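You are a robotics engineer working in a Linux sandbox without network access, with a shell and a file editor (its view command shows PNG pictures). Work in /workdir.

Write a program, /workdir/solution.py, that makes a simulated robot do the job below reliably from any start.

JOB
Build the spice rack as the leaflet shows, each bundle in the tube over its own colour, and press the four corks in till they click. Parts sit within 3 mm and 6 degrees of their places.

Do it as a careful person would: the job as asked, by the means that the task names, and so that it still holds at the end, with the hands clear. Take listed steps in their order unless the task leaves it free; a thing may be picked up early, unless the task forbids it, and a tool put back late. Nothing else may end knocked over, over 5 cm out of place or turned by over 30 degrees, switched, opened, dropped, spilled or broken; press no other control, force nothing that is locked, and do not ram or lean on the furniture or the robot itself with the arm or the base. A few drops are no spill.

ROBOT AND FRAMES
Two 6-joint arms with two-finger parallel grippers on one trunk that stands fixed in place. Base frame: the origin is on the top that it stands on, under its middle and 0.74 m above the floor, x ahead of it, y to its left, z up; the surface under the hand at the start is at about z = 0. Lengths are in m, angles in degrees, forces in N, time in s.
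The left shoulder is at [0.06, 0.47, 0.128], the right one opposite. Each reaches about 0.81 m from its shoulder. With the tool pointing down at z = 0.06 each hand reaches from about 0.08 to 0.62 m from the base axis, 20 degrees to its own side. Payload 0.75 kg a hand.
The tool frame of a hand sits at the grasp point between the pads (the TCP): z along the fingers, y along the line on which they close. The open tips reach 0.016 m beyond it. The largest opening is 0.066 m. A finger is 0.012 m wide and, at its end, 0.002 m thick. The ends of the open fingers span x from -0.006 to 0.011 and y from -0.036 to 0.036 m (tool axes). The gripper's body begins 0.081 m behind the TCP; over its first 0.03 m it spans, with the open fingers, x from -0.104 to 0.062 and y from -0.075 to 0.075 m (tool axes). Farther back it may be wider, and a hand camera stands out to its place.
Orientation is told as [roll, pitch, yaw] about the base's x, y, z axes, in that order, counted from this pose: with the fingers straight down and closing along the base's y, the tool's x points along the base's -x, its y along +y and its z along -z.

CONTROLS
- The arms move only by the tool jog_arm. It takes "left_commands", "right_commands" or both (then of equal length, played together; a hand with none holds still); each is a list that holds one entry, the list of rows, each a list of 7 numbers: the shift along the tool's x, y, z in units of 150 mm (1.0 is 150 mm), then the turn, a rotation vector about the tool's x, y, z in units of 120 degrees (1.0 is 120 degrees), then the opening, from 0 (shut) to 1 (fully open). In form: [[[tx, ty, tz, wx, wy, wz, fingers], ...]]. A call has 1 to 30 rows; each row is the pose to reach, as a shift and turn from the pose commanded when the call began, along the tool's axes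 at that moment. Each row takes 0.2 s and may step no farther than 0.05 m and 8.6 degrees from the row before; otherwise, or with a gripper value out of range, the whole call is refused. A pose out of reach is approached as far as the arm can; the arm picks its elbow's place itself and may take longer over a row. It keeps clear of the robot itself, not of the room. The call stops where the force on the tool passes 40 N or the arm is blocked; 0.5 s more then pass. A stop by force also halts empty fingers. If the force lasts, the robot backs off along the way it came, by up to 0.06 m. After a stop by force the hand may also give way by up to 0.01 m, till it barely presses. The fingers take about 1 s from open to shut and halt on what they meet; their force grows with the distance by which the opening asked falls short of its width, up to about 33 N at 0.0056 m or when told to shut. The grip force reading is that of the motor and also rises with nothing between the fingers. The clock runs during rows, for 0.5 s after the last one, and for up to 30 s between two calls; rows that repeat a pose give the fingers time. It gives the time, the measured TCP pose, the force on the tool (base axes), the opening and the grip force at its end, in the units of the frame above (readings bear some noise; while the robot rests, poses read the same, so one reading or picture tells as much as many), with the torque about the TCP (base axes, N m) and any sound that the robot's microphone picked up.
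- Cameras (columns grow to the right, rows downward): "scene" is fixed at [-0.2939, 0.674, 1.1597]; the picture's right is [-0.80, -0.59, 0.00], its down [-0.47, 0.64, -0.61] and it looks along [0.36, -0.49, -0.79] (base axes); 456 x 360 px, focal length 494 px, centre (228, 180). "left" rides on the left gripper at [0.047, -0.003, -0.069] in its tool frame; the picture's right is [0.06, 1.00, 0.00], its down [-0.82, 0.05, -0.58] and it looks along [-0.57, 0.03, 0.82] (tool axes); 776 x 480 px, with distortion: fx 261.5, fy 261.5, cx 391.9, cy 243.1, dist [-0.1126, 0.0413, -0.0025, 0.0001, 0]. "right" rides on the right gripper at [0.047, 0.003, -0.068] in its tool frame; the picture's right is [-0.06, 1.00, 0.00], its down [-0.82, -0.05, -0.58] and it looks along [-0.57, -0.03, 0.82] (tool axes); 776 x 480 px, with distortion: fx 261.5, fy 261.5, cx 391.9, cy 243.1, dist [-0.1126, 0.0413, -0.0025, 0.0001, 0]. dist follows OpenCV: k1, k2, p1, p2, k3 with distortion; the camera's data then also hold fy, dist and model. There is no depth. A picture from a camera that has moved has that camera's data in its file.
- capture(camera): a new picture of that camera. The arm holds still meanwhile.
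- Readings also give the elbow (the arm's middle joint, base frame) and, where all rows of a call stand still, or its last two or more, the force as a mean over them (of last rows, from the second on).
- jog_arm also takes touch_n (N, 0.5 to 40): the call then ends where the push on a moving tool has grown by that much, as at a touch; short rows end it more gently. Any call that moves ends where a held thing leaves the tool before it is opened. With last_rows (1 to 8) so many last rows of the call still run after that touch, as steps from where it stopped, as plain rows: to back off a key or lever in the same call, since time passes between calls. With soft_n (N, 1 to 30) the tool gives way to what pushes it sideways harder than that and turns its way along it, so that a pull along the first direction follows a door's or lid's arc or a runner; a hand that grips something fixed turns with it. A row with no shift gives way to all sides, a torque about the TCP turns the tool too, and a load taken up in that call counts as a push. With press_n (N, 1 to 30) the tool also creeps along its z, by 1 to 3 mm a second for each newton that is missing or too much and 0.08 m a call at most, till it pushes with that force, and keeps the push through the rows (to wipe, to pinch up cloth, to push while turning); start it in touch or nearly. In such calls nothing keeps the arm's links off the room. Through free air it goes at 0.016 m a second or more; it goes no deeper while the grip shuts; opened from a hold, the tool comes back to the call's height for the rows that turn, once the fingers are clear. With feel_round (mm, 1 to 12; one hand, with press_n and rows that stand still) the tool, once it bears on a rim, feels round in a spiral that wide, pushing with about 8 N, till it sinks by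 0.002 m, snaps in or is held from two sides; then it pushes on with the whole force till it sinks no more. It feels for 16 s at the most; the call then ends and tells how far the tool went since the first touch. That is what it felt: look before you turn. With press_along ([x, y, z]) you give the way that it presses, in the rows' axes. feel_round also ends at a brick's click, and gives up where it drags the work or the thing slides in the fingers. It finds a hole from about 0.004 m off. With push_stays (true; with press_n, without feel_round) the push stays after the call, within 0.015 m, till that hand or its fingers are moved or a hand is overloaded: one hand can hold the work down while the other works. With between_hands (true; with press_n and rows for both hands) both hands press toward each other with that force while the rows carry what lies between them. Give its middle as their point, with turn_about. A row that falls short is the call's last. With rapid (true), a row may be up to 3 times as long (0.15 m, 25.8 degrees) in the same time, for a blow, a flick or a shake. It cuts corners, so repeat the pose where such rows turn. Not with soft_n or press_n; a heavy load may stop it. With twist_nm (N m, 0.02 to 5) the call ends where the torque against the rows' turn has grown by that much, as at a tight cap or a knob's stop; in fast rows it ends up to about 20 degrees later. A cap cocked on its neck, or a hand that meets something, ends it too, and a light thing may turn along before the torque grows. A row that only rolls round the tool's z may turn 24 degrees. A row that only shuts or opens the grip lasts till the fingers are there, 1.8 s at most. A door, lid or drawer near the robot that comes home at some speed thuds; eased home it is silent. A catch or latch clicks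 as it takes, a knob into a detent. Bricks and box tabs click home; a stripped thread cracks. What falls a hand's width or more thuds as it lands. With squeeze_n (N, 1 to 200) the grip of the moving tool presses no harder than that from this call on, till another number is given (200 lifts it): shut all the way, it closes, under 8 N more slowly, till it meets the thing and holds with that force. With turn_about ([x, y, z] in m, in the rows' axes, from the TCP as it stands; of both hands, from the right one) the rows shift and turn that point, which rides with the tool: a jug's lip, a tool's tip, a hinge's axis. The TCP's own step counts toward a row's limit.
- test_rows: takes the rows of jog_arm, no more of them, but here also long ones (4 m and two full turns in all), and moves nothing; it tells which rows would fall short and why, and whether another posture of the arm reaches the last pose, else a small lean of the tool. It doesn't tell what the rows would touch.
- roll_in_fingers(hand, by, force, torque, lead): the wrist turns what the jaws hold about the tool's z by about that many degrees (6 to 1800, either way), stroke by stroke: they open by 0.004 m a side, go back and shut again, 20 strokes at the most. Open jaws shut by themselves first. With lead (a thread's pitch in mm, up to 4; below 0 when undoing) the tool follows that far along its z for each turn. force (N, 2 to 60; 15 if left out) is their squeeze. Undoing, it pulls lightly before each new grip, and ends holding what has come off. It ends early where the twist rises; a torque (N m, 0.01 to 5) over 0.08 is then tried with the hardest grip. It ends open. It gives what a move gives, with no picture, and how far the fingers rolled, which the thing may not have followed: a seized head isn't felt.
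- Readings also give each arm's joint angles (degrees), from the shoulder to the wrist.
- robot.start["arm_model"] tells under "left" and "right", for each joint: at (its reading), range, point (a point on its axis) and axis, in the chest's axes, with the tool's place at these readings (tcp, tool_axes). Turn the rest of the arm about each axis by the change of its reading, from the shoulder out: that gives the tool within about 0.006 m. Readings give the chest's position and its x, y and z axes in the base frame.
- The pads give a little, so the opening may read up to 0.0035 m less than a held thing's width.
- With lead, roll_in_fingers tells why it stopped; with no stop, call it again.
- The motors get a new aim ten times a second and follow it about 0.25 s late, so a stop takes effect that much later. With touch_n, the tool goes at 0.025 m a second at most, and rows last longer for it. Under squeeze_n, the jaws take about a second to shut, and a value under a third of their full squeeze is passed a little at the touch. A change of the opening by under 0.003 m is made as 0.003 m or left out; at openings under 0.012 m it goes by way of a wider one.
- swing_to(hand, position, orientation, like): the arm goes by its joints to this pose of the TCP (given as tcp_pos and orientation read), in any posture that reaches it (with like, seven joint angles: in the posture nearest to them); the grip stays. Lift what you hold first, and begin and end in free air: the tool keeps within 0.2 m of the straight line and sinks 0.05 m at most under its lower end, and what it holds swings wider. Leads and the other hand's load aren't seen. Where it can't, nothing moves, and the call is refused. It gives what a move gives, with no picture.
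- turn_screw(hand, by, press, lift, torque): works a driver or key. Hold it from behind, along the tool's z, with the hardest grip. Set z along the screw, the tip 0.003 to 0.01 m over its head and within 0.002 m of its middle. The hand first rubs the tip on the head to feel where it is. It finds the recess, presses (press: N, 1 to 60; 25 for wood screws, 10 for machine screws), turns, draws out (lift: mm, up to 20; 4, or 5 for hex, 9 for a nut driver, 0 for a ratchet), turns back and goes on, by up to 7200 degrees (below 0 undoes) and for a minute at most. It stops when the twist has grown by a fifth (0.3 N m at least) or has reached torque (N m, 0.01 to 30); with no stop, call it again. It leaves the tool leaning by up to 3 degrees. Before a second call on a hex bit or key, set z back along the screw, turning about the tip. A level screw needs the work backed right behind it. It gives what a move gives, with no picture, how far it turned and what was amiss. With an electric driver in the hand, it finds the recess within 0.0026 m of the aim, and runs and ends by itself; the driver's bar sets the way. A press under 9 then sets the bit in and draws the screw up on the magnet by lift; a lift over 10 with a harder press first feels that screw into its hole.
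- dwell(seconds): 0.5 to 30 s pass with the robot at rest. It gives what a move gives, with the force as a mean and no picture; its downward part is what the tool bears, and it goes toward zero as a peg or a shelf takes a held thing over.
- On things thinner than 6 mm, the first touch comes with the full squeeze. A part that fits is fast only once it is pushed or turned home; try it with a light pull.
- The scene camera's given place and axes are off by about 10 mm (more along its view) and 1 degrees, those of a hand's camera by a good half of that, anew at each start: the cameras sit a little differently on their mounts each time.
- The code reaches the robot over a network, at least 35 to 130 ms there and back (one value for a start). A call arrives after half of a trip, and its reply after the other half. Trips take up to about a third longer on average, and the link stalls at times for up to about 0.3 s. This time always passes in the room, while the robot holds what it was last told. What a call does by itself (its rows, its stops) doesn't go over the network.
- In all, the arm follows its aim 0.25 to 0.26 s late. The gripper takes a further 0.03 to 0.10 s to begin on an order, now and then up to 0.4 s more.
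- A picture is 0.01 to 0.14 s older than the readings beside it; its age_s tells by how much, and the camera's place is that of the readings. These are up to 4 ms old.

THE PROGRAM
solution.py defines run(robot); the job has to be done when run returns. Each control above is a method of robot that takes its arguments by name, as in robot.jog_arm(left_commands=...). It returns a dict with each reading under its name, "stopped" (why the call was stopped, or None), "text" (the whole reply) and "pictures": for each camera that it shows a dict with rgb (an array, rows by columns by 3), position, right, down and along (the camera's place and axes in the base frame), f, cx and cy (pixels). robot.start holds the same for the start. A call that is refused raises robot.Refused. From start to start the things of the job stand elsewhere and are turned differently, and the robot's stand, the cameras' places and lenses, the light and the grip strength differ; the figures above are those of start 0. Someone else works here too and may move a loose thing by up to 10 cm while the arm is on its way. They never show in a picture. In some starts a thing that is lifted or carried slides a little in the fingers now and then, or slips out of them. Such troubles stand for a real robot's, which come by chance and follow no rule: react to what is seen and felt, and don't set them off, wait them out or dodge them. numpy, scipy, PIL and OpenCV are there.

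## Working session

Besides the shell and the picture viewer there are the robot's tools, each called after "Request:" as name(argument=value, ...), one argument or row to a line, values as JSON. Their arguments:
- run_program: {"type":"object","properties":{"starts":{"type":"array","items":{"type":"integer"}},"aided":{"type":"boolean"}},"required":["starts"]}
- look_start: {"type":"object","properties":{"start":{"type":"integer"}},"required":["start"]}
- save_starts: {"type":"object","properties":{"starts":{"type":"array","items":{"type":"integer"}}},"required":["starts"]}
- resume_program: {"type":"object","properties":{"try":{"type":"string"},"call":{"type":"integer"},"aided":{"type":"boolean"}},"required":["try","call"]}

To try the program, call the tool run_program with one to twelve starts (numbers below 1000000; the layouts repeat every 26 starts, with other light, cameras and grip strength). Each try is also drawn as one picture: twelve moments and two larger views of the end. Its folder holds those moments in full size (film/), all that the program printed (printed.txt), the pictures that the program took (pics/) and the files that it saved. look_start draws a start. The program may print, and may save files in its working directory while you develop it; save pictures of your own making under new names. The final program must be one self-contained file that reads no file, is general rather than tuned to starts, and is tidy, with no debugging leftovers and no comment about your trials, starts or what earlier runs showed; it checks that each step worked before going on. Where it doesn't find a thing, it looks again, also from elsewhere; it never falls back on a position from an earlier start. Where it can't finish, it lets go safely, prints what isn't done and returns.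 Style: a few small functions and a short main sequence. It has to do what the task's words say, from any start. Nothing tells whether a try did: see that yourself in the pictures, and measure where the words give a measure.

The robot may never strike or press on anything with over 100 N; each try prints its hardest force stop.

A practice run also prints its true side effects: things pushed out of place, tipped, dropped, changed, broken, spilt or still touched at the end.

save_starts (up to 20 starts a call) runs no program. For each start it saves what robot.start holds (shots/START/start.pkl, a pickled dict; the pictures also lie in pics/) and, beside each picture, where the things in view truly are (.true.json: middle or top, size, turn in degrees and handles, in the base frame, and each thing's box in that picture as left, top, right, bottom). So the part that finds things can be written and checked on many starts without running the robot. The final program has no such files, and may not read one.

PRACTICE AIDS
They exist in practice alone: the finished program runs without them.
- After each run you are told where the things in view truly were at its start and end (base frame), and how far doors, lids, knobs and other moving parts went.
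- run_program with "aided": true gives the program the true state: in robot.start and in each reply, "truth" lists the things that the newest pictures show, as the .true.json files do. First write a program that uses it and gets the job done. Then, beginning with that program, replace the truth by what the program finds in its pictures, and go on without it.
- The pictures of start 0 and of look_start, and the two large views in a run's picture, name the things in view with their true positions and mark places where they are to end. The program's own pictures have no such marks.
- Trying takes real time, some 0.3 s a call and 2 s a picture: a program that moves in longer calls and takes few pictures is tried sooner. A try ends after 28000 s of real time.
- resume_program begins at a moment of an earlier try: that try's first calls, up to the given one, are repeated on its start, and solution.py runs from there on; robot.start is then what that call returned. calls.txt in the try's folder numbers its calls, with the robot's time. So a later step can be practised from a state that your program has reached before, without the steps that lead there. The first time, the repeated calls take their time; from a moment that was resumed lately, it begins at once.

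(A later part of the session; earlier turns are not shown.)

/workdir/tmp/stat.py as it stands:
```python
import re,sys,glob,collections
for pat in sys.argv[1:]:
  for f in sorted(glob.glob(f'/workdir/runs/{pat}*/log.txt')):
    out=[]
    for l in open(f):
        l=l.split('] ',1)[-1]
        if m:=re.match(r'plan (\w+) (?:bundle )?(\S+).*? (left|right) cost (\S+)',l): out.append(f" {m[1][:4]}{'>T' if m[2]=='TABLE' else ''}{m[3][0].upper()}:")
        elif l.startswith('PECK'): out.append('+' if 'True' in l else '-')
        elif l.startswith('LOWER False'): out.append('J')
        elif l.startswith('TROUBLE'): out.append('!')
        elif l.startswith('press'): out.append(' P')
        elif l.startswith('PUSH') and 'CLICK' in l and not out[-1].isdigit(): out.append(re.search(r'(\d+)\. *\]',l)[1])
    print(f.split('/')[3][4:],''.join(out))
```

```bash
cd /workdir; cat src/g_plan.py src/i_job.py; cat dbg/log.py build.py lw.sh lg.sh
```

```text
# ---------------------------------------------------------------- planning a transfer

# A seat, in mm in the foot's frame: where along it the part goes, the height at which it is
# let go, the height at which it ends, and the heights of the rims that it has to pass.
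Seat = namedtuple("Seat", "kind x release home gates")
# A plan: the part's pose as taken, the tool in the part's frame, the fingers' opening, the
# posture above the part, the part's pose when let go, and its seat (None: on the table).
Plan = namedtuple("Plan", "cost arm part lying grip opening above goal seat", defaults=(None, None))
TILTS = np.array([-20, 0, 15, 30, 45]) * DEG
RISE, HOVER, BACK_OFF = 0.06, 0.03, 0.035
EASY = 8.5


def cheapest(plans):
    return min(filter(None, plans), key=lambda plan: plan.cost, default=None)


def anywhere(kind):
    """The points to take a part by if it only has to go elsewhere on the table."""
    if kind in (RAIL, CORK):
        return [(x, 0, 7.5) for x in (0, -23, 23, -46, 46)] if kind is RAIL else kind.holds
    return np.outer(np.linspace(0.14, 0.86, 5), Z * kind.hull.skin[:, 2].max() / MM)


def grasps(part, holds):
    """Ways to take a part where it lies, as (the part's pose, the tool's pose)."""
    standing = abs(part.pose[2, 2]) > 0.5
    tilts = TILTS[-1:] if part.upside_down else TILTS[int(standing):]
    for turn in range(0, 360, 180 if part.kind.reversible else 30 if standing else 360):
        lying = shift(part.middle) @ flat(0, 0, turn * DEG) @ shift(-part.middle) @ part.pose
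        azimuth = bearing(lying[:, 0] if standing else -lying[:, 2])
        for tilt, hold, roll in itertools.product(tilts, holds, (0, np.pi)):
            point, axes = move(lying, np.array(hold) * MM), leaning(azimuth, tilt, roll)
            lowest = point[2] - 0.008 * np.cos(tilt) - 0.006 * abs(np.sin(tilt))
            yield lying, pose(axes, point - axes[:, 2] * (0.008 + max(0.0015 - lowest, 0) / np.cos(tilt)))


def strain(arm, tools):
    """The easiest way to pass through these tool poses without a change of posture: cost, postures."""
    options = [(np.inf, None)]
    for q in arm.postures(tools[0]):
        path = [q]
        for tool in tools[1:]:
            path.append(None if path[-1] is None else arm.follow(tool, path[-1], 4 * DEG))
        if path[-1] is not None and abs(np.array(path)[:, 4]).min() > 14 * DEG:
            qs = np.array(path) / DEG
            limit = np.minimum(qs - arm.limits[0] / DEG, arm.limits[1] / DEG - qs).min()
            cost = sum(max(0, 1 - have / want) * 4 for have, want in
                       ((limit, 12), (abs(qs[:, 4]).min(), 35), (qs[:, 2].min(), 45)))
            options.append((cost + abs(qs[:, 3]).max() / 150, path))
    return min(options, key=lambda option: option[0])


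def crowding(arm, path, opening, planes):
    """A cost for how close the open fingers and the arm come to things in these postures."""
    with_table = np.concatenate([planes, planes_of([(TABLE, np.eye(4))])])
    room = min(min(gap(arm.fingers(arm.forward(q), opening), planes), gap(arm.limbs(q), with_table) - 0.01)
               for q in path)
    return np.interp(room / MM, (-3, 0, 2, 4, 7, 12), (30, 12, 5, 2, 0.7, 0), left=np.inf)


def pick_options(world, part, holds):
    """The ways to pick the part up, as plans that have no goal yet."""
    planes, options = planes_of(world.things(part)), []
    for arm, (lying, tool) in itertools.product(world.arms, list(grasps(part, holds))):
        cost, path = strain(arm, [shift(Z * RISE) @ tool, tool])
        if path:
            crowd, opening = min((crowding(arm, path[1:], part.kind.width + spare, planes) + 0.016 / spare,
                                  part.kind.width + spare) for spare in (0.006, 0.01, 0.016))
            cost += crowd + norm((tool[:3, 3] - part.middle)[:2]) / 0.04 + CHANCE.random() * world.setbacks
            options.append(Plan(cost, arm, part, lying, inv(lying) @ tool, opening, path[0]))
    return sorted((option for option in options if option.cost < np.inf), key=lambda option: option.cost)


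def release_opening(kind):
    return kind.width + 0.008


def way_in(grip, goal, entry):
    """The tool's poses over the goal, at it and backed off from it."""
    tool = goal @ grip
    return [shift(Z * (entry + HOVER)) @ tool, tool, tool @ shift(-Z * BACK_OFF)]


def awkwardness(option, goal):
    """A cost for fingers that point upward, and for a hand that hides the seat from the other one."""
    fingers = (goal @ option.grip)[:3, 2]
    away = unit((goal[:3, 3] - option.arm.partner.shoulder) * (1, 1, 0))
    return 2 * max(fingers[2], 0) + 4 * bool(option.seat) * max(fingers @ away, 0)


def best_plan(world, options, goals, entry):
    """The cheapest of the options together with one of the goals, if any can be done."""
    best, trials = None, []
    for option, goal in itertools.product(options, goals):
        cost, path = strain(option.arm, way_in(option.grip, goal, entry))
        if path:
            trials.append((option.cost + cost + awkwardness(option, goal), option, goal, path))
    for cost, option, goal, path in sorted(trials, key=lambda trial: trial[0]):
        if best and cost >= best.cost:
            break
        planes = planes_of(world.things(option.part))
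        cost += crowding(option.arm, path, release_opening(option.part.kind), planes)
        if cost < (best.cost if best else np.inf):
            best = option._replace(cost=cost, goal=goal)
    return best


def gate_heights(seat):
    """How far above its place of release the part meets each rim."""
    return [(gate - seat.release) * MM for gate in seat.gates]


def plan_seating(world, part, seat):
    """The best way to bring the part straight to the seat."""
    place = world.foot.pose @ shift(np.array([seat.x, 0, seat.release]) * MM)
    goals = [place @ flat(0, 0, turn * DEG) for turn in range(0, 360, 180 if seat.kind is RAIL else 15)]
    options = [option._replace(seat=seat) for option in pick_options(world, part, seat.kind.holds)]
    return best_plan(world, options[:100], goals, gate_heights(seat)[0])


def free_spots(world, part):
    """Poses for the part on the strip of the table where the kit was laid out, the roomiest first."""
    def room(where):
        across = skin_of([(part.kind.hull, where)])[:, 1]
        if across.min() < world.strip[0] or across.max() > world.strip[1]:
            return -1
        return min(gap([(part.kind.hull, where)], planes), 0.09) - 0.02 * norm(where[:3] - part.pose[:3])

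    planes, centred = planes_of(world.things(part)), shift(-part.middle * (1, 1, 0)) @ part.pose
    if part.upside_down:
        centred = lying(19, 21, 105)
    spots = [flat(x, y, turn * DEG) @ centred for x in (0.2, 0.26, 0.32, 0.38, 0.44)
             for y in np.linspace(-0.48, 0.48, 25) for turn in range(0, 360, 45)]
    return sorted((spot for spot in spots if room(spot) > -0.02), key=room, reverse=True)


def plan_shifting(world, part, seat):
    """The best way to lay the part somewhere else, at the cost of the harder of the two transfers."""
    options = pick_options(world, part, anywhere(part.kind))
    trial, plans = copy.copy(world), []
    for spot in free_spots(world, part)[:400] if options else ():
        if plan := best_plan(world, options[:40], [spot], RISE - HOVER):
            shifted = Part(part.kind, spot)
            trial.parts = [shifted if other is part else other for other in world.parts]
            onward = plan_seating(trial, shifted, seat)
            plans.append(onward and plan._replace(cost=max(plan.cost, onward.cost + 2) + 1))
            if len(plans) >= 25 or onward and onward.cost < 5 and plan.cost < options[0].cost + 2:
                break
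    return cheapest(plans)


def plan_next(world, seats):
    """The easiest transfer toward filling one of these seats; by way of the table where that is easier."""
    pairs = [(part, seat) for seat in seats for part in world.parts if part.kind is seat.kind and not part.home]
    best = cheapest(plan_seating(world, *pair) for pair in pairs)
    for pair in pairs:
        if not best or best.cost > EASY:
            best = cheapest([best, plan_shifting(world, *pair)])
    if not best:
        raise Trouble(f"no {seats[0].kind.name} can be taken")
    return best


# ---------------------------------------------------------------- the job

MOST_SETBACKS = 12


def bundle_order(world):
    """The bundles in the order of the colours that the foot's labels show."""
    colours = []
    for label in LABELS:
        spots = [(view, move(found.pose, (label + 3 * label.mean(0)) / 4)) for view, _, found in world.sightings]
        colours.append(np.median([colour_measures(remap(view.rgb, view.pixel(points)[None]))[0, :, :2]
                                  for view, points in spots if view.sees(points).all()], (0, 1)))
    unlikeness = [[norm(colour - paint.mean[:2]) for paint in SPICES.values()] for colour in colours]
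    return [list(BUNDLES.values())[i] for i in linear_sum_assignment(unlikeness)[1]]


def leaflet_steps(world):
    """The seats, step by step. The tubes go in from the far end, so that none is in the next one's way."""
    tubes = [part.middle for part in world.parts if part.kind is TUBE]
    arm = min(world.arms, key=lambda arm: sum(norm(arm.shoulder - tube) for tube in tubes))
    far_first = sorted(SOCKETS, key=lambda x: -norm(move(world.foot.pose, X * x * MM) - arm.shoulder))
    return [[Seat(POST, x, 13, 13, (33,)) for x in POST_HOLES],
            [Seat(RAIL, 0, 93, 93, (113,))],
            *([Seat(TUBE, x, 13, 13, (108, 33))] for x in far_first),
            [Seat(kind, x, 70, 16, (173,)) for kind, x in zip(bundle_order(world), SOCKETS)],
            [Seat(CORK, x, 163, 161, (173,)) for x in SOCKETS]]


def clear_site(world, steps):
    """Lays aside what the hands could hardly take once the rack stands."""
    site = copy.copy(world)
    site.parts = [part for part in world.parts if part.home] + [Part(SITE, world.foot.pose)]
    seats = {seat.kind: seat for step in steps[2:] for seat in step}
    for part in world.parts:
        if part.kind in seats and not part.home and norm(part.middle - world.foot.middle) < 0.25:
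            easiest = cheapest(pick_options(site, part, anywhere(part.kind)))
            if not easiest or easiest.cost > EASY:
                if plan := plan_shifting(world, part, seats[part.kind]):
                    transfer(world, plan)


def unfilled(world, seats):
    return [seat for seat in seats if (seat.kind, seat.x) not in world.built]


def build(world, steps):
    for step in steps:
        while seats := unfilled(world, step):
            transfer(world, plan_next(world, seats))
    for x in SOCKETS:
        if not world.built[CORK, x].clicked:
            press(world, world.built[CORK, x])


def work(world, steps):
    """Builds the rack. After a setback it frees the hands, looks everything over again and goes on."""
    for world.setbacks in range(MOST_SETBACKS + 1):
        try:
            if world.setbacks:
                if not free_hands(world):
                    raise Trouble("there is nowhere to put a part down")
                follow_foot(world)
                survey(world)
            clear_site(world, steps)
            return build(world, steps)
        except Trouble as trouble:
            print(f"Setback: {trouble}.")
    missing = [seat.kind.name for step in steps for seat in unfilled(world, step)]
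    missing += ["a cork's click" for part in world.built.values() if part.kind is CORK and not part.clicked]
    raise Trouble("the rack still lacks " + ", ".join(missing))


def run(robot):
    world = World(robot)
    try:
        calibrate(world)
        survey(world)
        work(world, leaflet_steps(world))
        print("The rack is built and all four corks have clicked.")
    except Trouble as trouble:
        print(f"Not done: {trouble}.")
    free_hands(world)
import pickle,time,os,functools,traceback
np.set_printoptions(precision=1,suppress=True,linewidth=200)
LOGF=open('log.txt','w'); T0=time.time(); STATE={'n':0,'fit':0,'quiet':0,'caps':0}
def say(*a): print(f"[{STATE['n']}|{time.time()-T0:.0f}]",*a,file=LOGF,flush=True)
def _show(v,look,M,s=2,pad=25):
    ol=v.outline(look,M)
    if not ol: return np.zeros((20,20,3),np.uint8)
    uv=np.vstack([o[2] for o in ol]); h,w=v.rgb.shape[:2]
    x0,y0=np.maximum(uv.min(0)-pad,0).astype(int); x1,y1=np.minimum(uv.max(0)+pad,(w,h)).astype(int)
    im=cv2.resize(np.clip(v.rgb[y0:y1,x0:x1]*1.4,0,255).astype(np.uint8),None,fx=s,fy=s,interpolation=cv2.INTER_CUBIC)
    for a,b in uv: cv2.circle(im,(int((a-x0+.5)*s),int((b-y0+.5)*s)),0,(0,255,255),-1)
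    return im[::-1,::-1] if v.camera[2,1]>0 else im
def _name(look):
    return next((k.name for k in [FOOT,LEAFLET]+[k for k,_ in KIT] if k.look[0][1] is look[0][1]),'?')
_fit=fit
def fit(views,look,guess,spread,frame=None,*a,**k):
    f=_fit(views,look,guess,spread,frame,*a,**k)
    if 'fits' in STATE: STATE['fits']=STATE['fits'][-12:]+[(f,views,look,guess,spread,frame)]
    if not STATE['quiet']: _logfit(f,views,look,guess,spread,frame)
    return f
def _logfit(f,views,look,guess,spread,frame,note=''):
    if 1:
        STATE['fit']+=1; fr=guess[:3,3] if frame is None else frame[:3,3]
        say('  fit#%d'%STATE['fit'],_name(look),'%.2f'%f.score,'d',(move(f.pose@inv(guess),fr)-fr)*1000,rotvec(f.pose@inv(guess))/DEG,note,'sd',np.sqrt(np.diag(f.cover))/np.repeat([MM,DEG],3))
        ims=[_show(v,look,f.pose) for v in views]; H=max(i.shape[0] for i in ims)
        cv2.imwrite('fit%03d.jpg'%STATE['fit'],np.hstack([np.pad(i,((0,H-i.shape[0]),(0,3),(0,0))) for i in ims])[...,::-1])
        pickle.dump(([(v.tag,v.camera,v.blocks,v.table_colour) for v in views],_name(look),guess,spread,frame,f.pose),open('fit%03d.pkl'%STATE['fit'],'wb'))
def _wrap(name,quiet=False,after=None):
    fn=globals()[name]
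    def w(*a,**k):
        say(name); STATE['quiet']+=quiet
        try: r=fn(*a,**k)
        except Trouble as e: say(name,'TROUBLE',e); raise
        finally: STATE['quiet']-=quiet
        if after: after(r,*a)
        return r
    globals()[name]=w
def _save(world,tag):
    pickle.dump(dict(arms=[{k:v for k,v in vars(a).items() if k not in('robot','load','reply','partner')} for a in world.arms],loads=[world.parts.index(a.load) if a.load in world.parts else None for a in world.arms],
        parts=[(p.kind.name,p.pose,p.home) for p in world.parts],unseen=bool(world.unseen),built={(k.name,x):world.parts.index(p) for (k,x),p in world.built.items()}),open(f"state_{STATE['n']}_{tag}.pkl",'wb'))
def _load(world,f):
    d=pickle.load(open(f,'rb')); K={k.name:k for k in [FOOT,LEAFLET]+[k for k,_ in KIT]}
    world.parts=[Part(K[n],p,h) for n,p,h in d['parts']]; world.foot=world.parts[0]; world.unseen=world.unseen if d['unseen'] else []
    world.built={(K[k],x):world.parts[i] for (k,x),i in d.get('built',{}).items()}
    for a,v,l in zip(world.arms,d['arms'],d['loads']): vars(a).update(v); a.load=None if l is None else world.parts[l]
_wrap('calibrate',True,lambda r,w:say('misfit',adjust(w),np.array([s.found.score*100 for s in w.sightings]).round().astype(int),[a.errors[:6]/DEG for a in w.arms]))
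_wrap('survey',True,lambda r,w:(say(' '.join(p.kind.name[:4]+'%.0f,%.0f'%tuple(p.middle[:2]*1000)+('/%.1f'%p.pose[2,2] if p.kind is CORK else '') for p in w.parts if not(p.home and w.setbacks))),_save(w,'survey')))
def _plan(w,p):
    say('plan',p.part.kind.name,p.seat.x if p.seat else 'TABLE %s'%(p.goal[:2,3]*1000).round(),p.arm.side,'cost %.1f'%p.cost,'open',round(p.opening*1000),'from',p.part.middle*1000,'above',(p.above/DEG).round(),'toolz',(p.goal@p.grip)[:3,2]*10,'toolx',(p.goal@p.grip)[:3,0]*10,'grip',p.grip[:3,3]*1000)
_transfer=transfer
def transfer(w,p):
    _plan(w,p)
    try: _transfer(w,p)
    except Trouble as e: say('TROUBLE',e); raise
    _save(w,'placed'); STATE['done']=STATE.get('done',0)+1
    if STATE['done']>=globals().get('NSTOP',99): raise SystemExit
_wrap('lookouts',False,lambda r,w,arm,pts,*a:say('eyes',[(arm.camera(q)[:3,3]-np.mean(pts,0))*1000 for q in r]))
_glide=Arm.glide
def glide(self,goal,*a,**k):
    _glide(self,goal,*a,**k); e=(self.tool-goal)[:3,3]*1000; s=''
    if self.load: s=f"tip {(self.tool@inv(self.grip)-goal@inv(self.grip))[:3,3]*1000} z {(self.tool@inv(self.grip))[2,3]*1000:.1f}"
    say('  glide',self.side[0],'z%.1f'%(goal[2,3]*1000),'err',e,rotvec(self.tool@inv(goal))/DEG,s,'lead',(self.aim-self.read)/DEG,'w%.1f'%(self.width*1000),self.reply['stopped'] or '')
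Arm.glide=glide
_peck=peck
def peck(arm,goal,h):
    r=_peck(arm,goal,h); say('PECK',arm.load.kind.name,'%.0f'%(h*1000),r,((arm.held-goal)[:3,3]-Z*h)*1000); return r
_dip=dip
def dip(arm,goal,h):
    r=_dip(arm,goal,h); say('PECK dip','%.0f'%(h*1000),r,((arm.held-goal)[:3,3]-Z*h)*1000); return r
_mh=measure_held
def measure_held(world,arm,views):
    g=arm.held; STATE['quiet']+=1; STATE['fits']=[]
    try: _mh(world,arm,views)
    finally:
        STATE['quiet']-=1; a=max(STATE['fits'],key=lambda a:a[0].score); _logfit(*a[:3],g,a[4],None,' '.join('%.0f'%(a[0].score*100) for a in STATE['fits']))
_lower=lower
def lower(arm,goal,h,*a):
    _lower(arm,goal,h,*a); say('LOWER',height_over(arm,goal)<max(h,0)+.004,(arm.held-goal)[:3,3]*1000)
_stir=Arm.stir
def stir(self,goal,r):
    _stir(self,goal,r); say('  stir',(self.held-goal)[:3,3]*1000,'z %.1f'%(self.held[2,3]*1000))
Arm.stir=stir
_cc=colour_change
def colour_change(*a):
    r=_cc(*a); say('  change %.3f'%r); return r
_push=Arm.push
def push(self,point,force):
    t0=self.tool; _push(self,point,force); r=self.reply
    say('PUSH',self.side[0],force,r.get(self.side+'_mean force'),'tip',(move(self.tool@inv(t0),point)-point)*1000,'CLICK'*self.clicked)
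Arm.push=push
_wrap('press'); _wrap('follow_foot',True); _wrap('free_hands')
_wrap('bundle_order',False,lambda r,w:say([k.name for k in r]))
class Spy:
    def __init__(s,r): s.r=r; s.start=r.start; s.Refused=r.Refused
    def __getattr__(s,n):
        def f(**k):
            try: r=getattr(s.r,n)(**k)
            except s.r.Refused as e: say('REFUSED',n,e); raise
            STATE['n']+=1
            if n=='capture':
                STATE['truth']=r.get('truth'); STATE['pic']=f"{STATE['n']:03d}_{k['camera']}"; p=r['pictures'][k['camera']]
                pickle.dump({**{a:b for a,b in p.items() if a!='rgb'},'sig':p['rgb'][::40,::40].copy()},open('p'+STATE['pic']+'.pkl','wb'))
            extra=[l for l in r['text'].split('\n') if not l.startswith(('left_','right_','time_s','chest','stopped')) and 'joints allow' not in l and 'stops so far' not in l and l.strip()]
            if n!='capture' and (r['stopped'] or 'press_n' in k or extra): say('  ',n,{a:b for a,b in k.items() if 'commands' not in a},(r['stopped'] or '')[17:90],extra)
            return r
        return f
_view=World.view
def view(self,arm):
    v=_view(self,arm); v.tag=STATE['pic']
    if not STATE['quiet']: say('  view',v.tag)
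    return v
World.view=view
_run=run
def run(robot):
    try: _run(Spy(robot))
    except Exception: say(traceback.format_exc()); print(traceback.format_exc()[-100:])
import glob,sys
s=''.join(open(f).read() for f in sorted(glob.glob('/workdir/src/*.py')))
for d in sys.argv[1:]: s+='\n\n'+open(f'/workdir/dbg/{d}.py').read()
open('/workdir/solution.py','w').write(s); compile(s,'solution.py','exec'); print(len(s.splitlines()),'lines')
#!/bin/bash
# window of a log: lw.sh RUN FROM TO [width]
grep -v "  view\|lookouts\|REFUSED\| foot [01]\.\|^ " runs/$1*/log.txt | sed 's/ sd \[.*//; s/ lead \[[^]]*\]//; s/  */ /g; s/\[ /[/g' | awk -F'[[|]' -v a=$2 -v b=$3 '$2>=a && $2<=b' | cut -c1-${4:-170}
#!/bin/bash
# compact view of a run's log
grep -v "glide\|  view\|stations\|plan_tr\|lookouts\|] pick$\|] place$\|  steps\|  joints\|eyes\|^ " runs/$1*/log.txt | sed 's/ sd \[.*//; s/ above \[[^]]*\]//; s/  */ /g' | cut -c1-${2:-150}
```

```bash
cd /workdir; cat src/h_work.py
```

```text
# ---------------------------------------------------------------- watching the other hand

SLIPS = [(swivel, 0) for swivel in (0, 3, -3, 6, -6, 10, -10, 15, -15)] + [(0, 7), (0, -7)]


def lookouts(world, arm, rims, body, swept):
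    """Two postures, clear of the swept bodies, from which the arm sees the rims and the body. It goes to one."""
    def clarity(q):
        camera = arm.camera(q - arm.errors[:6])
        own = np.concatenate([blocks, planes_of(arm.fingers(arm.forward(q), WIDE_OPEN))])
        seen = [(in_frame(camera, points) & in_sight(camera[:3, 3], points, planes)).mean() for points, planes in
                ((ring, np.concatenate([own, planes_of([body])])), *((half, own) for half in halves))]
        ray = camera[:3, 3] - centre
        return seen[0] * (seen[1] * seen[2]) ** 0.5 / norm(ray) ** 0.5 \
            * (1 - abs(q[3]) / 15) * (1.3 - abs(unit(ray)[2] - 0.65))

    def worth(pair):
        (a, azimuth_a, clarity_a), (b, azimuth_b, clarity_b) = pair
        return clarity_a * clarity_b * min(abs(np.sin(azimuth_a - azimuth_b)), 0.9) / (10 + abs(a - b).sum())

    arm.open_to(WIDE_OPEN)
    other, skin, options = arm.partner, skin_of([body]), []
    halves = np.array_split(skin[np.argsort(skin[:, 2])][::len(skin) // 40 + 1], 2)
    ring = np.vstack([point + disc(17, z, 0, 8) for point in rims for z in (1, 12)])
    blocks = planes_of(world.things() + other.bodies(other.q)[:4])
    centre = (np.mean(rims, 0) + skin.mean(0)) / 2
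    distance = 0.13 + 0.5 * norm(np.vstack([skin, rims]) - centre, axis=1).max()
    for azimuth in np.arange(0, 360, 15) * DEG:
        tools = [looking(arm, centre, azimuth, slant * DEG, distance + more, roll)
                 for slant in (35, 45, 55, 65) for more in (0, 0.04, 0.09, 0.15) for roll in (0, np.pi)]
        here = [(q, azimuth, clarity(q)) for q in world.postures(arm, tools, swept)]
        options += sorted(here, key=lambda option: -option[2])[:4]
    pairs = [(a[0], b[0]) for a, b in sorted(itertools.combinations(options, 2), key=worth, reverse=True)]
    planes = world.obstacles(arm)
    pairs = [pair for pair in pairs[:25] if world.clear_way(arm, pair, planes)] + pairs[25::10]
    for pair in pairs[:6]:
        if world.reach(arm, sorted(pair, key=lambda q: abs(q - arm.q).sum())):
            return pair
    raise Trouble("there is nowhere to watch from")


def anchored(world, view):
    """The view, with its camera's pose put right by how it shows the foot."""
    held = [(arm.load.kind.hull, arm.held) for arm in world.arms if arm.load]
    found = fit([view.behind(world.things(world.foot) + held)], FOOT.look, world.foot.pose,
                (1.5, 1.5, 1.5, 0.4, 0.4, 0.4), shift(view.eye))
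    if found.score > FOOT.sure.afar:
        view.camera = world.foot.pose @ inv(found.pose) @ view.camera
        view.eye = view.camera[:3, 3]
    return view


def watch(world, arm, postures):
    views = []
    for q in sorted(postures, key=lambda q: abs(q - arm.q).sum()):
        if abs(q - arm.q).max() > 2 * DEG:
            world.travel(arm, q)
        views.append(world.view(arm))
    return [anchored(world, view) for view in views]


def in_air(look):
    """The look of a part against any background."""
    return [(paint._replace(edge=OWN) if paint.mean and paint.edge != HAZY else paint, pieces)
            for paint, pieces in look]


def measure_held(world, arm, views):
    """Finds how the part sits in the fingers. It may have swivelled or slid there."""
    arm.check_hold()
    kind, fits = arm.load.kind, []
    views = [view.behind(world.things()) for view in views]
    for swivel, slide in SLIPS:
        guess = arm.tool @ pose(rot(Y * swivel * DEG)) @ inv(arm.grip) @ shift(Z * slide * MM)
        found = fit(views, in_air(kind.look), guess, (3, 2, 3, 2, 4, 2), arm.tool, WIDE_SPANS[1:])
        turned = norm(rotvec(inv(found.pose) @ arm.held)) / DEG
        fits.append((found.score - 0.004 * turned, found))
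        if fits[-1][0] > 0.75:
            break
    merit, found = max(fits, key=lambda pair: pair[0])
    if merit < kind.sure.nearby:
        raise Trouble(f"the {kind.name} cannot be made out in the fingers")
    arm.grip = inv(found.pose) @ arm.tool


def rims_of(world, seat):
    """The first rims that the seat's part meets, as (the part that has it, its point on that part)."""
    if seat.kind is POST:
        return [(world.foot, np.array([seat.x, 0, 33]) * MM)]
    if seat.kind is RAIL:
        return [(world.built[POST, x], Z * 0.1) for x in POST_HOLES]
    if seat.kind is TUBE:
        rail = world.built[RAIL, 0]
        return [(rail, np.array([seat.x * np.sign(rail.pose[:, 0] @ world.foot.pose[:, 0]), 0, 15]) * MM)]
    return [(world.built[TUBE, seat.x], Z * 0.16)]


def measure_seat(world, arm, views, seat, goal):
    """The goal, put right by where the pictures show the rims."""
    rims = []
    for guide, point in rims_of(world, seat):
        clear = [view.behind([(arm.load.kind.hull, arm.held), *world.things(guide)]) for view in views]
        sway = 0.4 if guide.kind is FOOT else 1
        seen = fit(clear, guide.kind.look, guide.pose, (2, 2, 1.5, sway, sway, 0.5), shift(move(guide.pose, point)))
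        if seen.score < guide.kind.sure.nearby:
            guide.doubted = guide is not world.foot
            raise Trouble(f"the {guide.kind.name} is no longer where it stood")
        rims.append(move(seen.pose, point))
    turn = np.arctan(np.tan(bearing(rims[1] - rims[0]) - bearing(goal[:, 0]))) if len(rims) > 1 else 0
    return pose(rot(Z * turn) @ goal[:3, :3], np.mean(rims, 0) - Z * gate_heights(seat)[0])


# ---------------------------------------------------------------- picking and placing

STIRRED_IN = (POST, RAIL, TUBE)


def pick(world, plan):
    arm, part = plan.arm, plan.part
    world.park(arm.partner)
    arm.open_to(WIDE_OPEN)
    world.travel(arm, plan.above)
    view = world.view(arm)
    part.pose, score, _ = fit([view.behind(world.things(part))], part.kind.look, plan.lying,
                              (3, 3, 0.3, 0.1, 0.1, 2), shift(part.middle))
    if score < part.kind.sure.nearby:
        world.close_ups = [view]
        raise Trouble(f"the {part.kind.name} is no longer where it lay")
    grasp = part.pose @ plan.grip
    arm.open_to(plan.opening)
    arm.steer(shift(Z * 0.03) @ grasp, 0.0012, pace=0.008)
    arm.steer(grasp, 0.0015, 2)
    arm.open_to(0, squeeze_n=200)
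    arm.load, arm.grip = part, inv(part.pose) @ shift(Z * (arm.tool - grasp)[2, 3]) @ grasp
    if not arm.holding:
        let_go(arm, part.pose)
        raise Trouble(f"the {part.kind.name} could not be gripped")
    arm.glide(shift(Z * RISE) @ grasp)


def tool_over(arm, goal, height):
    return shift(Z * height) @ goal @ arm.grip


def carry(world, arm, goal, entry):
    path = strain(arm, way_in(arm.grip, goal, entry))[1]
    if not path:
        raise Trouble(f"the {arm.side} arm cannot bring the {arm.load.kind.name} there")
    world.travel(arm, path[0])
    return path


def let_go(arm, where):
    part, arm.load = arm.load, None
    part.pose = where
    arm.open_to(release_opening(part.kind))
    arm.glide(arm.tool @ shift(-Z * BACK_OFF))
    arm.glide(shift(Z * 0.03) @ arm.tool)


def lay_down(world, arm, goal):
    carry(world, arm, goal, RISE - HOVER)
    arm.steer(tool_over(arm, goal, 0.012), 0.002, pace=0.006)
    arm.glide(tool_over(arm, goal, -0.001), 0.002)
    let_go(arm, goal)


def height_over(arm, goal):
    return (arm.held - goal)[2, 3]


def lower(arm, goal, height):
    """Lowers the part toward this height over its goal as far as it goes, stirring it where it binds."""
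    while (now := height_over(arm, goal)) > max(height, 0) + 0.002:
        target = max(now - 0.012, height)
        enough = 0.6 * now + 0.4 * target
        arm.glide(tool_over(arm, goal, target), 0.003)
        if height_over(arm, goal) > max(enough, 0.003):
            arm.stir(shift(Z * max(now - 0.008, target)) @ goal, 0.003)
        if height_over(arm, goal) > enough:
            break


def peck(arm, goal, height):
    """One try, with a light but growing touch, at the rim this far over the goal. Tells whether the part went in."""
    arm.steer(tool_over(arm, goal, height + 0.005), tries=2)
    for depth in (0.004, 0.009, 0.014):
        arm.stir(shift(Z * (height - depth)) @ goal, 0.004)
        if height_over(arm, goal) < height - 0.0065:
            return True
    return False


def leant_goal(arm, goal, height):
    """The goal tipped about the fingers' closing line, to the side that suits the arm."""
    def cost(angle):
        return strain(arm, [tool_over(arm, tipped[angle], height)])[0] - abs(angle)

    tipped = {angle: goal @ pose(rot(arm.grip[:3, 1] * angle * DEG)) for angle in (12, -12, 0)}
    return tipped[min(tipped, key=cost)]


def dip(arm, goal, height):
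    """Like a peck, but edge first and then set upright: a loose tube would only follow the stirring."""
    leant = leant_goal(arm, goal, height)
    low_side = unit(leant[:3, 2] * (1, 1, 0))
    arm.steer(tool_over(arm, shift(-0.003 * low_side) @ leant, height + 0.006), tries=2)
    arm.stir(shift(0.002 * low_side + Z * (height - 0.007)) @ leant, 0.003)
    inside = height_over(arm, goal) < height - 0.004
    if inside:
        arm.glide(tool_over(arm, goal, height - 0.007), 0.001)
    return inside


def sink(arm, goal, heights):
    """Lowers a part that is past its first rim, through any further rims at these heights."""
    for height in heights:
        lower(arm, goal, height + 0.008)
        for stray in np.linspace(0, 0.003, 8):
            aside = shift(CHANCE.normal(0, stray, 3) * (1, 1, 0))
            if height_over(arm, goal) > height + 0.016 or peck(arm, aside @ goal, height):
                break
    lower(arm, goal, -0.002)


def insert(world, arm, seat, goal, spots):
    """Brings the held part into its seat; where it lands on the rim, lifts it and measures anew.

    A tube that is through the rail is never drawn back, for the rail would come along.
    Gives the goal as measured and the last views from before the part went in."""
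    rim, *further = gate_heights(seat)
    enter = peck if seat.kind in STIRRED_IN else dip
    for _ in range(8):
        views = watch(world, arm.partner, spots)
        measure_held(world, arm, views)
        goal = measure_seat(world, arm, views, seat, goal)
        if enter(arm, goal, rim):
            sink(arm, goal, further)
            if seat.kind in (POST, RAIL, CORK):
                measure_held(world, arm, watch(world, arm.partner, spots))
        off = abs(arm.held - goal)[:3, 3] * (0.5, 0.5, 1)
        if arm.clicked or off.max() < (rim - 0.015 if further else 0.35 * rim):
            return goal, views
        arm.glide(shift(Z * (rim + 0.008 - height_over(arm, goal))) @ arm.tool, 0.004)
        arm.steer(tool_over(arm, goal, rim + 0.014), 0.002)
    raise Trouble(f"the {seat.kind.name} does not go in")


def colour_change(points, before, view):
    """How much the view's colours at these points differ from those of an earlier view from there."""
    earlier, points = min(before, key=lambda old: norm(old.eye - view.eye)), points[view.sees(points)]
    if len(points) < 3:
        return 0
    old, new = (colour_logs(remap(one.rgb, one.pixel(points)[None]))[0] for one in (earlier, view))
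    return np.median(norm((new - old) * (1, 1, 0.3), axis=1))


def seen_seated(world, part, seat, before, after):
    """Whether the views show the part in its seat. Behind glass, a bundle shows by its colour alone."""
    glass = [guide for guide, _ in rims_of(world, seat) if guide.kind is TUBE]
    views = [view.behind(world.things(part, *glass)) for view in after]
    if part.kind in BUNDLES.values():
        points = move(part.pose, np.vstack([disc(2, z, 0, 4) for z in range(25, 132, 3)]))
        return max(colour_change(points, before, view) for view in views) > 0.055
    found = fit(views, in_air(part.kind.look), part.pose, (2, 2, 2, 2, 2, 1), shift(part.middle))
    return found.score > part.kind.sure.seated


def hover(world, arm, seat, goal, path):
    """Holds the part just over its seat and brings the other hand up. Gives that hand's lookouts."""
    entry = gate_heights(seat)[0]
    if seat.kind not in STIRRED_IN:
        path = [*path, arm.onward(tool_over(arm, leant_goal(arm, goal, entry), entry), arm.q)]
    arm.steer(tool_over(arm, goal, entry + 0.014), 0.002)
    rims = [move(guide.pose, point) for guide, point in rims_of(world, seat)]
    swept = [body for q in path for body in arm.bodies(q)]
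    return lookouts(world, arm.partner, rims, (seat.kind.hull, arm.held), swept)


def place(world, plan):
    """Seats the held part. Where that is not seen to have worked, the part stays in doubt."""
    arm, part, seat, goal = plan.arm, plan.part, plan.seat, plan.goal
    path = carry(world, arm, goal, gate_heights(seat)[0])
    arm.heard, before = "", None
    with contextlib.suppress(Lost):
        spots = hover(world, arm, seat, goal, path)
        goal, before = insert(world, arm, seat, goal, spots)
    world.built[seat.kind, seat.x] = part
    part.home, part.doubted, part.clicked = True, True, arm.clicked
    let_go(arm, shift(Z * (seat.home - seat.release) * MM) @ goal)
    if not before or "thud" in arm.heard \
            or not seen_seated(world, part, seat, before, watch(world, arm.partner, spots)):
        raise Trouble(f"the {part.kind.name} may have missed its seat")
    part.doubted = False


def transfer(world, plan):
    pick(world, plan)
    if plan.seat:
        place(world, plan)
    else:
        lay_down(world, plan.arm, plan.goal)


def ways_to_press(world, top):
    """The ways to set the shut fingertips on this point, the easiest first: arm, tool pose, posture above."""
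    ways = []
    for arm, tilt, roll in itertools.product(world.arms, (0, 10, 20, 30), (0, np.pi)):
        axes = leaning(bearing(top - arm.shoulder), tilt * DEG, roll)
        tool = pose(axes, top - axes[:, 2] * 0.016)
        cost, path = strain(arm, [shift(Z * 0.04) @ tool, tool])
        if path:
            cost += crowding(arm, path[:1], 0, planes_of(world.things())) + tilt / 40
            ways.append((cost + abs(path[0] - arm.q).max() / 2 + CHANCE.random() * world.setbacks, arm, tool, path[0]))
    return [way[1:] for way in sorted(ways, key=lambda way: way[0])]


def press(world, cork):
    """Presses the cork with the shut fingertips, harder and harder, till it clicks."""
    top = move(cork.pose, Z * 0.027)
    for (arm, tool, above), slant in zip(ways_to_press(world, top), (0, 0.25, -0.25)):
        world.park(arm.partner)
        world.travel(arm, above)
        arm.open_to(0, squeeze_n=200)
        arm.steer(shift(Z * 0.005) @ tool)
        arm.heard = ""
        arm.glide(shift(-Z * 0.002) @ tool, 0.002)
        for force in range(4, 21, 2):
            if not (arm.clicked or arm.reply["stopped"]):
                arm.push(top, force * (slant * unit((top - arm.shoulder) * (1, 1, 0)) - Z))
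        arm.push(top, 0 * Z)
        arm.glide(shift(Z * 0.04) @ tool)
        if arm.clicked:
            cork.clicked = True
            return
    cork.doubted = True
    raise Trouble("a cork does not click")


def put_back(world, arm):
    """Lays the held part where it was taken, or else on a free spot."""
    with contextlib.suppress(Trouble):
        arm.glide(shift(Z * 0.03) @ arm.tool)
    for spot in [arm.load.pose, *free_spots(world, arm.load)[:300:5]]:
        with contextlib.suppress(Trouble):
            if arm.holding:
                lay_down(world, arm, spot)


def free_hands(world):
    """Empties and parks both hands. Tells whether they are empty."""
    for arm in sorted(world.arms, key=lambda arm: arm.holding):
        if arm.holding:
            put_back(world, arm)
        if not arm.holding:
            arm.load = None
            world.park(arm)
    return not any(arm.holding for arm in world.arms)
```

```bash
cd /workdir; ls runs | tail -15; grep -n "TROUBLE\|stopped\|force" runs/047_start32/log.txt | cut -c1-260 | head -40; cat runs/047_start32/printed.txt | head -40
```

```text
045_start20
045_start21
046_start12
047_start22
047_start23
047_start24
047_start25
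047_start26
047_start27
047_start28
047_start29
047_start30
047_start32
047_start36
047_start38
299:[551|1186] TROUBLE the vanilla bundle could not be gripped
552:[873|1925] TROUBLE the left arm was stopped on its way
554:[874|1927]    swing_to {'hand': 'left', 'position': [0.24015158148280855, 0.4040516001117666, 0.2510855699409035], 'orientation': [0.34831702351817606, 0.5516038987085675, -2.6391666983956625], 'like': [20.21219494332971, -31.071845752001117, 0.0, 114.3753
612:[969|2124]    jog_arm {} (right hand): the force on the tool passed its limit at 40 N (the reading ['heard: snap']
Setback: no tube can be taken.
Setback: the vanilla bundle could not be gripped.
Setback: the left arm was stopped on its way.
The rack is built and all four corks have clicked.
```

```bash
cd /workdir; for r in runs/047_start*; do echo "== $r"; grep "TROUBLE" $r/log.txt | cut -c1-140; done; python tmp/stat.py 047
```

```text
== runs/047_start22
[123|343] TROUBLE the post is no longer where it lay
== runs/047_start23
[243|587] TROUBLE the tube is no longer where it lay
== runs/047_start24
[775|1793] TROUBLE the tube is no longer where it stood
[875|1955] TROUBLE the tube is no longer where it stood
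[959|2084] TROUBLE the cork is no longer where it lay
== runs/047_start25
[478|1146] TROUBLE the vetiver bundle is not in the fingers
== runs/047_start26
[539|1187] TROUBLE the cinnamon bundle could not be gripped
[740|1610] TROUBLE the cork cannot be made out in the fingers
== runs/047_start27
== runs/047_start28
== runs/047_start29
== runs/047_start30
[490|1166] TROUBLE the vanilla bundle is not in the fingers
[651|1435] TROUBLE the cinnamon bundle could not be gripped
[900|2027] TROUBLE the cork is no longer where it lay
== runs/047_start32
[551|1186] TROUBLE the vanilla bundle could not be gripped
[873|1925] TROUBLE the left arm was stopped on its way
== runs/047_start36
[640|1435] TROUBLE the cork cannot be made out in the fingers
== runs/047_start38
[376|900] TROUBLE the tube is not in the fingers
[560|1259] TROUBLE the vetiver bundle is not in the fingers
[994|2149] TROUBLE the cork is no longer where it lay
start22  postL:! postL:+ postR:+ railL:+ tubeR:++ tubeR:++ tubeR:++ tubeR:++ vaniR:+ vetiR:+ lemoR:+ cinnR:+ corkR:+ corkR:+ corkL:+ corkL:+ P12 P18 P14 P10
start23  postL:+ postR:+ railL:+ tubeR:! tubeL:++ tubeR:++ tubeR:++ tubeR:++ vaniR:+ lemoR:+ cinnR:+ vetiR:+ corkL:+ corkR:--+ corkR:+ corkR:+ P10 P12 P12 P10
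start24  postR:+ postL:+ railL:+ tubeL:++ tubeR:++ tubeR:++ tube>TR: tubeR:++ vetiR:+ vaniR:+ lemoR:+ cinn>TR: cinnR:+ corkR:+ corkL:+ corkR:+ corkL:-! corkL:! corkL:! corkL:+ P10 P6 P6 P6
start25  postL:+ postR:+ rail>TL: railL:+ tubeR:++ tubeR:++ tube>TR: tubeR:++ tube>TR: tubeR:-++ vetiR:! cork>TL: vetiR:-+ vaniR:+ cinn>TR: cinnR:+ lemo>TR: lemoR:+ corkL:+ corkL:-+ corkR:+ corkR:+ P12 P12 P6 P8
start26  postL:+ postR:+ railL:+J+ tubeR:++ tube>TR: tubeR:++ tubeL:++ tubeR:++ vaniR:+ lemoR:+ cinnR:! cinnR:+ veti>TR: vetiL:-+ corkL:---+! corkL:+ corkL:+ corkR:+ corkR:+ P4 P10 P14 P16
start27  postL:+ postR:+ railL:+ tubeR:++ tube>TR: tubeL:++ tube>TR: tubeR:++ tube>TR: tubeR:++ vaniR:+ vetiR:+ cinn>TR: cinnR:+ lemo>TR: lemoR:+ corkR:+ corkL:+ corkR:+ corkL:+ P8 P6 P12 P12
start28  postL:+ postR:+ rail>TL: railL:+ tubeR:++ tubeR:++ tubeR:++ tube>TL: tubeL:-++ vaniR:+ lemoR:+ vetiR:+ cinnR:+ corkL:+ corkR:+ corkL:+ corkR:+ P8 P10 P12 P18
start29  postL:+ postR:+ railL:+ tubeR:++ tubeR:++ tube>TR: tubeR:++ tube>TR: tubeR:++ vaniR:+ vetiR:+ lemoR:+ cinn>TR: cinnR:+ corkR:+ corkL:+ corkR:+ corkR:+ P10 P12 P10 P6
start30  postR:+ postL:+ rail>TL: railR:+ tubeR:++ tubeR:++ tubeR:++ tubeR:++ vaniR:! vetiR:+ lemoR:+ cinnR:! vaniR:-+ cinnR:+ corkR:+ corkR:+ corkR:! corkL:+ corkR:+ P8 P8 P12 P14
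start32  postR:+ postL:+ railL:+ tubeR:++ tube>TR: tubeR:++ tube>TR: tubeR:++ tubeR:++ vaniR:! vaniR:+ vetiR:+ cinnR:+ lemoR:+ corkR:+ corkL:+ corkR:+ corkL:! corkL:+ P12 P18 P8 P8
start36  postR:+ postL:+ rail>TL: railR:+ tubeR:++ tubeR:++ tubeR:++ tubeR:++J vetiR:+ vaniR:+ lemoR:+ cinnR:+ corkR:+! corkR:+ corkR:+ corkL:+ corkL:+ P12 P6 P8 P14
start38  postL:+ postR:+ railL:--+ tubeR:++ tubeR:++ tube>TR:! tubeR:++ tube>TR: tubeR:++ vetiR:! vetiR:+ vaniR:+ cinn>TR: cinnR:+ lemo>TR: lemoR:+ corkL:+ corkR:+ corkR:+ cork>TR:! corkR:+ P8 P14 P10 P10
```

```bash
cd /workdir; ./lw.sh 047_start32 855 880 400; grep -n "^87[0-5]" runs/047_start32/calls.txt | cut -c1-500; sed -n 550,556p runs/047_start32/log.txt | cut -c1-900
```

```text
[855|1887] stir [0.3 0.4 -0.4] z 164.9
[856|1893] glide r z194.1 err [-0.4 0.7 -2.2] [-0.5 0.5 0.2] tip [-0.6 0.4 -2.2] z 163.1 w27.2 
[856|1893] PECK dip 10 True [-0.6 0.4 -9.2]
[856|1893] LOWER True [-0.6 0.4 0.8]
[861|1909] fit#127 cork 0.82 d [1.3 0.7 0.6] [2.9 -3.7 -0. ] 76 82
[863|1912] glide r z226.1 err [0.3 0.7 -0.7] [0. -0. 0.] w37.2 
[864|1913] glide r z255.4 err [-0.3 0.8 1.4] [0. 0.1 -0.3] w37.2 
[869|1918] fit#130 cork 0.74 d [0.5 -0.1 1.3] [-0.3 0.6 -0. ] 
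[869|1919] plan cork -69 left cost 3.6 open 45 from [355.4 89.8 14. ] above [-41. 38. 64. -26. 93. 122.] toolz [1.6 -4.7 -8.7] toolx [-2.8 8.2 -5. ] grip [-4. 0. 27.9]
[873|1925] TROUBLE the left arm was stopped on its way
[873|1925] free_hands
[874|1927] swing_to {'hand': 'left', 'position': [0.24015158148280855, 0.4040516001117666, 0.2510855699409035], 'orientation': [0.34831702351817606, 0.5516038987085675, -2.6391666983956625], 'like': [20.21219494332971, -31.071845752001117, 0.0, 114.37533424868737, -0.16688795425666694, 97.32750407964593, 17.55097798690298]} d): the force on the tool passed its limit at 40 N (the readings are from 
[875|1929] follow_foot
[878|1933] survey
870:870 1504.1 s swing_to
871:871 1506.0 s swing_to
872:872 1507.1 s swing_to
873:873 1509.2 s swing_to
874:874 1511.1 s swing_to
875:875 1513.9 s swing_to
[869|1918]   fit#130 cork 0.74 d [ 0.5 -0.1  1.3] [-0.3  0.6 -0. ]  sd [0.2 0.3 0.2 1.  0.8 1. ]
[869|1919] plan cork -69 left cost 3.6 open 45 from [355.4  89.8  14. ] above [-41.  38.  64. -26.  93. 122.] toolz [ 1.6 -4.7 -8.7] toolx [-2.8  8.2 -5. ] grip [-4.   0.  27.9]
[873|1925] TROUBLE the left arm was stopped on its way
[873|1925] free_hands
[874|1927]    swing_to {'hand': 'left', 'position': [0.24015158148280855, 0.4040516001117666, 0.2510855699409035], 'orientation': [0.34831702351817606, 0.5516038987085675, -2.6391666983956625], 'like': [20.21219494332971, -31.071845752001117, 0.0, 114.37533424868737, -0.16688795425666694, 97.32750407964593, 17.55097798690298]} d): the force on the tool passed its limit at 40 N (the readings are from []
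[875|1929] follow_foot
[878|1933] survey
```

```bash
cd /workdir; ./lw.sh 047_start24 740 790 220; echo ......; ./lw.sh 047_start24 850 880 220
```

```text
[742|1720] fit#129 cork 0.80 d [0.7 0.5 0.8] [-0.2 0.7 -0. ] 
[742|1722] plan cork -69 left cost 2.6 open 45 from [270.4 183.5 14. ] above [-60. -1. 120. 14. 51. 124.] toolz [0.4 -2.6 -9.7] toolx [1.6 -9.5 2.6] grip [-2.1 0. 28.7]
[749|1733] fit#130 cork 0.90 d [0.7 -0.3 -0.1] [0. 0. -0.] 
[751|1735] glide l z58.6 err [0.2 0.1 0.1] [0.2 -0. -0.2] w45.0 
[752|1736] glide l z28.6 err [0.4 -0.6 0.4] [0.2 -0.1 -0.1] w45.0 
[754|1740] glide l z88.6 err [-0.1 0.7 -0.4] [-0.1 0.1 -0. ] tip [-0.1 0.7 -0.4] z 59.4 w27.5 
[759|1750] glide l z215.7 err [0.4 0.4 1.4] [-0.1 -0.1 0.2] tip [0.4 0.3 1.4] z 188.4 w27.5 
[761|1759] eyes [array([-41.8, -128.4, 146. ]), array([42.3, -159.6, 175.7])]
[766|1766] fit#133 cork 0.97 d [0.4 1.5 -1.6] [-0.8 -0.3 0. ] 97
[766|1766] fit#134 tube 0.28 d [0.1 0.5 -0. ] [0. 0.3 0. ] 
[767|1768] glide l z209.1 err [-0.1 -0.3 -0.4] [0.1 0.2 0.2] tip [-0.2 -0.3 -0.4] z 179.0 w27.5 
[768|1782] stir [0.1 -1. 6.6] z 172.9
[768|1782] PECK dip 10 False [0.4 -2.9 -0.4]
[769|1784] glide l z211.2 err [0.1 0.2 -2.5] [0. -0.1 -0. ] tip [0.1 0.2 -2.4] z 178.9 w27.5 
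[770|1786] glide l z217.8 err [0.5 -0.1 1.3] [-0.1 -0.2 0.1] tip [0.6 -0.2 1.3] z 188.6 w27.5 
[775|1793] fit#137 cork 0.79 d [0.4 -1. 0.8] [-0.1 0.3 0. ] 79
[775|1793] fit#138 tube 0.12 d [0.5 3.8 2.1] [0.6 -0.2 0. ] 
[775|1793] TROUBLE the tube is no longer where it stood
[775|1793] free_hands
[777|1797] glide l z249.2 err [0.5 0. -0.7] [-0. -0.2 -0.2] tip [0.7 -0. -0.7] z 218.9 w27.5 
[781|1808] glide l z41.4 err [0.4 -0.2 -1.3] [-0. -0.1 0.1] tip [0.5 -0.2 -1.3] z 10.5 w27.5 
[782|1810] glide l z28.4 err [0.2 0.3 0.2] [0.1 -0.1 0.2] tip [0.2 0.3 0.2] z -0.9 w27.5 
[784|1812] glide l z61.9 err [-0.2 0.5 1. ] [-0.2 0.1 -0.2] w37.4 
[785|1814] glide l z92.9 err [-0.1 0.1 0.1] [0.1 0.1 -0.1] w37.4 
[786|1816] follow_foot
[789|1819] survey
......
[853|1912] cork271,182/1.0
[853|1914] plan cork -69 left cost 2.7 open 45 from [270.6 181.7 14. ] above [-62. 4. 114. 17. 60. 91.] toolz [0.4 -2.6 -9.7] toolx [1.6 -9.5 2.6] grip [-2.1 -0. 28.7]
[859|1927] fit#139 cork 1.00 d [0.7 1.1 -0.1] [-0. 0. -0.1] 
[861|1929] glide l z58.6 err [-0.1 -0.3 0.1] [-0. -0.1 -0.2] w45.0 
[862|1930] glide l z28.6 err [0.2 -0.5 0.2] [-0. -0.1 -0.2] w45.0 
[864|1934] glide l z88.6 err [0. 0.4 -0.3] [0.3 0.1 -0.1] tip [-0. 0.6 -0.3] z 60.8 w27.4 
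[869|1944] glide l z214.5 err [0.9 0.3 1.4] [0.1 -0.3 0.2] tip [1. 0.3 1.4] z 188.4 w27.4 
[870|1948] eyes [array([-41.5, -128.4, 145.9]), array([42.6, -159.6, 175.7])]
[875|1955] fit#142 cork 0.93 d [0.7 1.5 -1.8] [-0.6 -0.4 -0. ] 93
[875|1955] fit#143 tube 0.12 d [0.9 3.7 2.1] [0.5 -0.2 0. ] 
[875|1955] TROUBLE the tube is no longer where it stood
[875|1955] free_hands
[877|1959] glide l z246.4 err [0.6 0.4 -1.8] [-0. -0.2 -0.3] tip [0.7 0.4 -1.8] z 215.3 w27.4 
```

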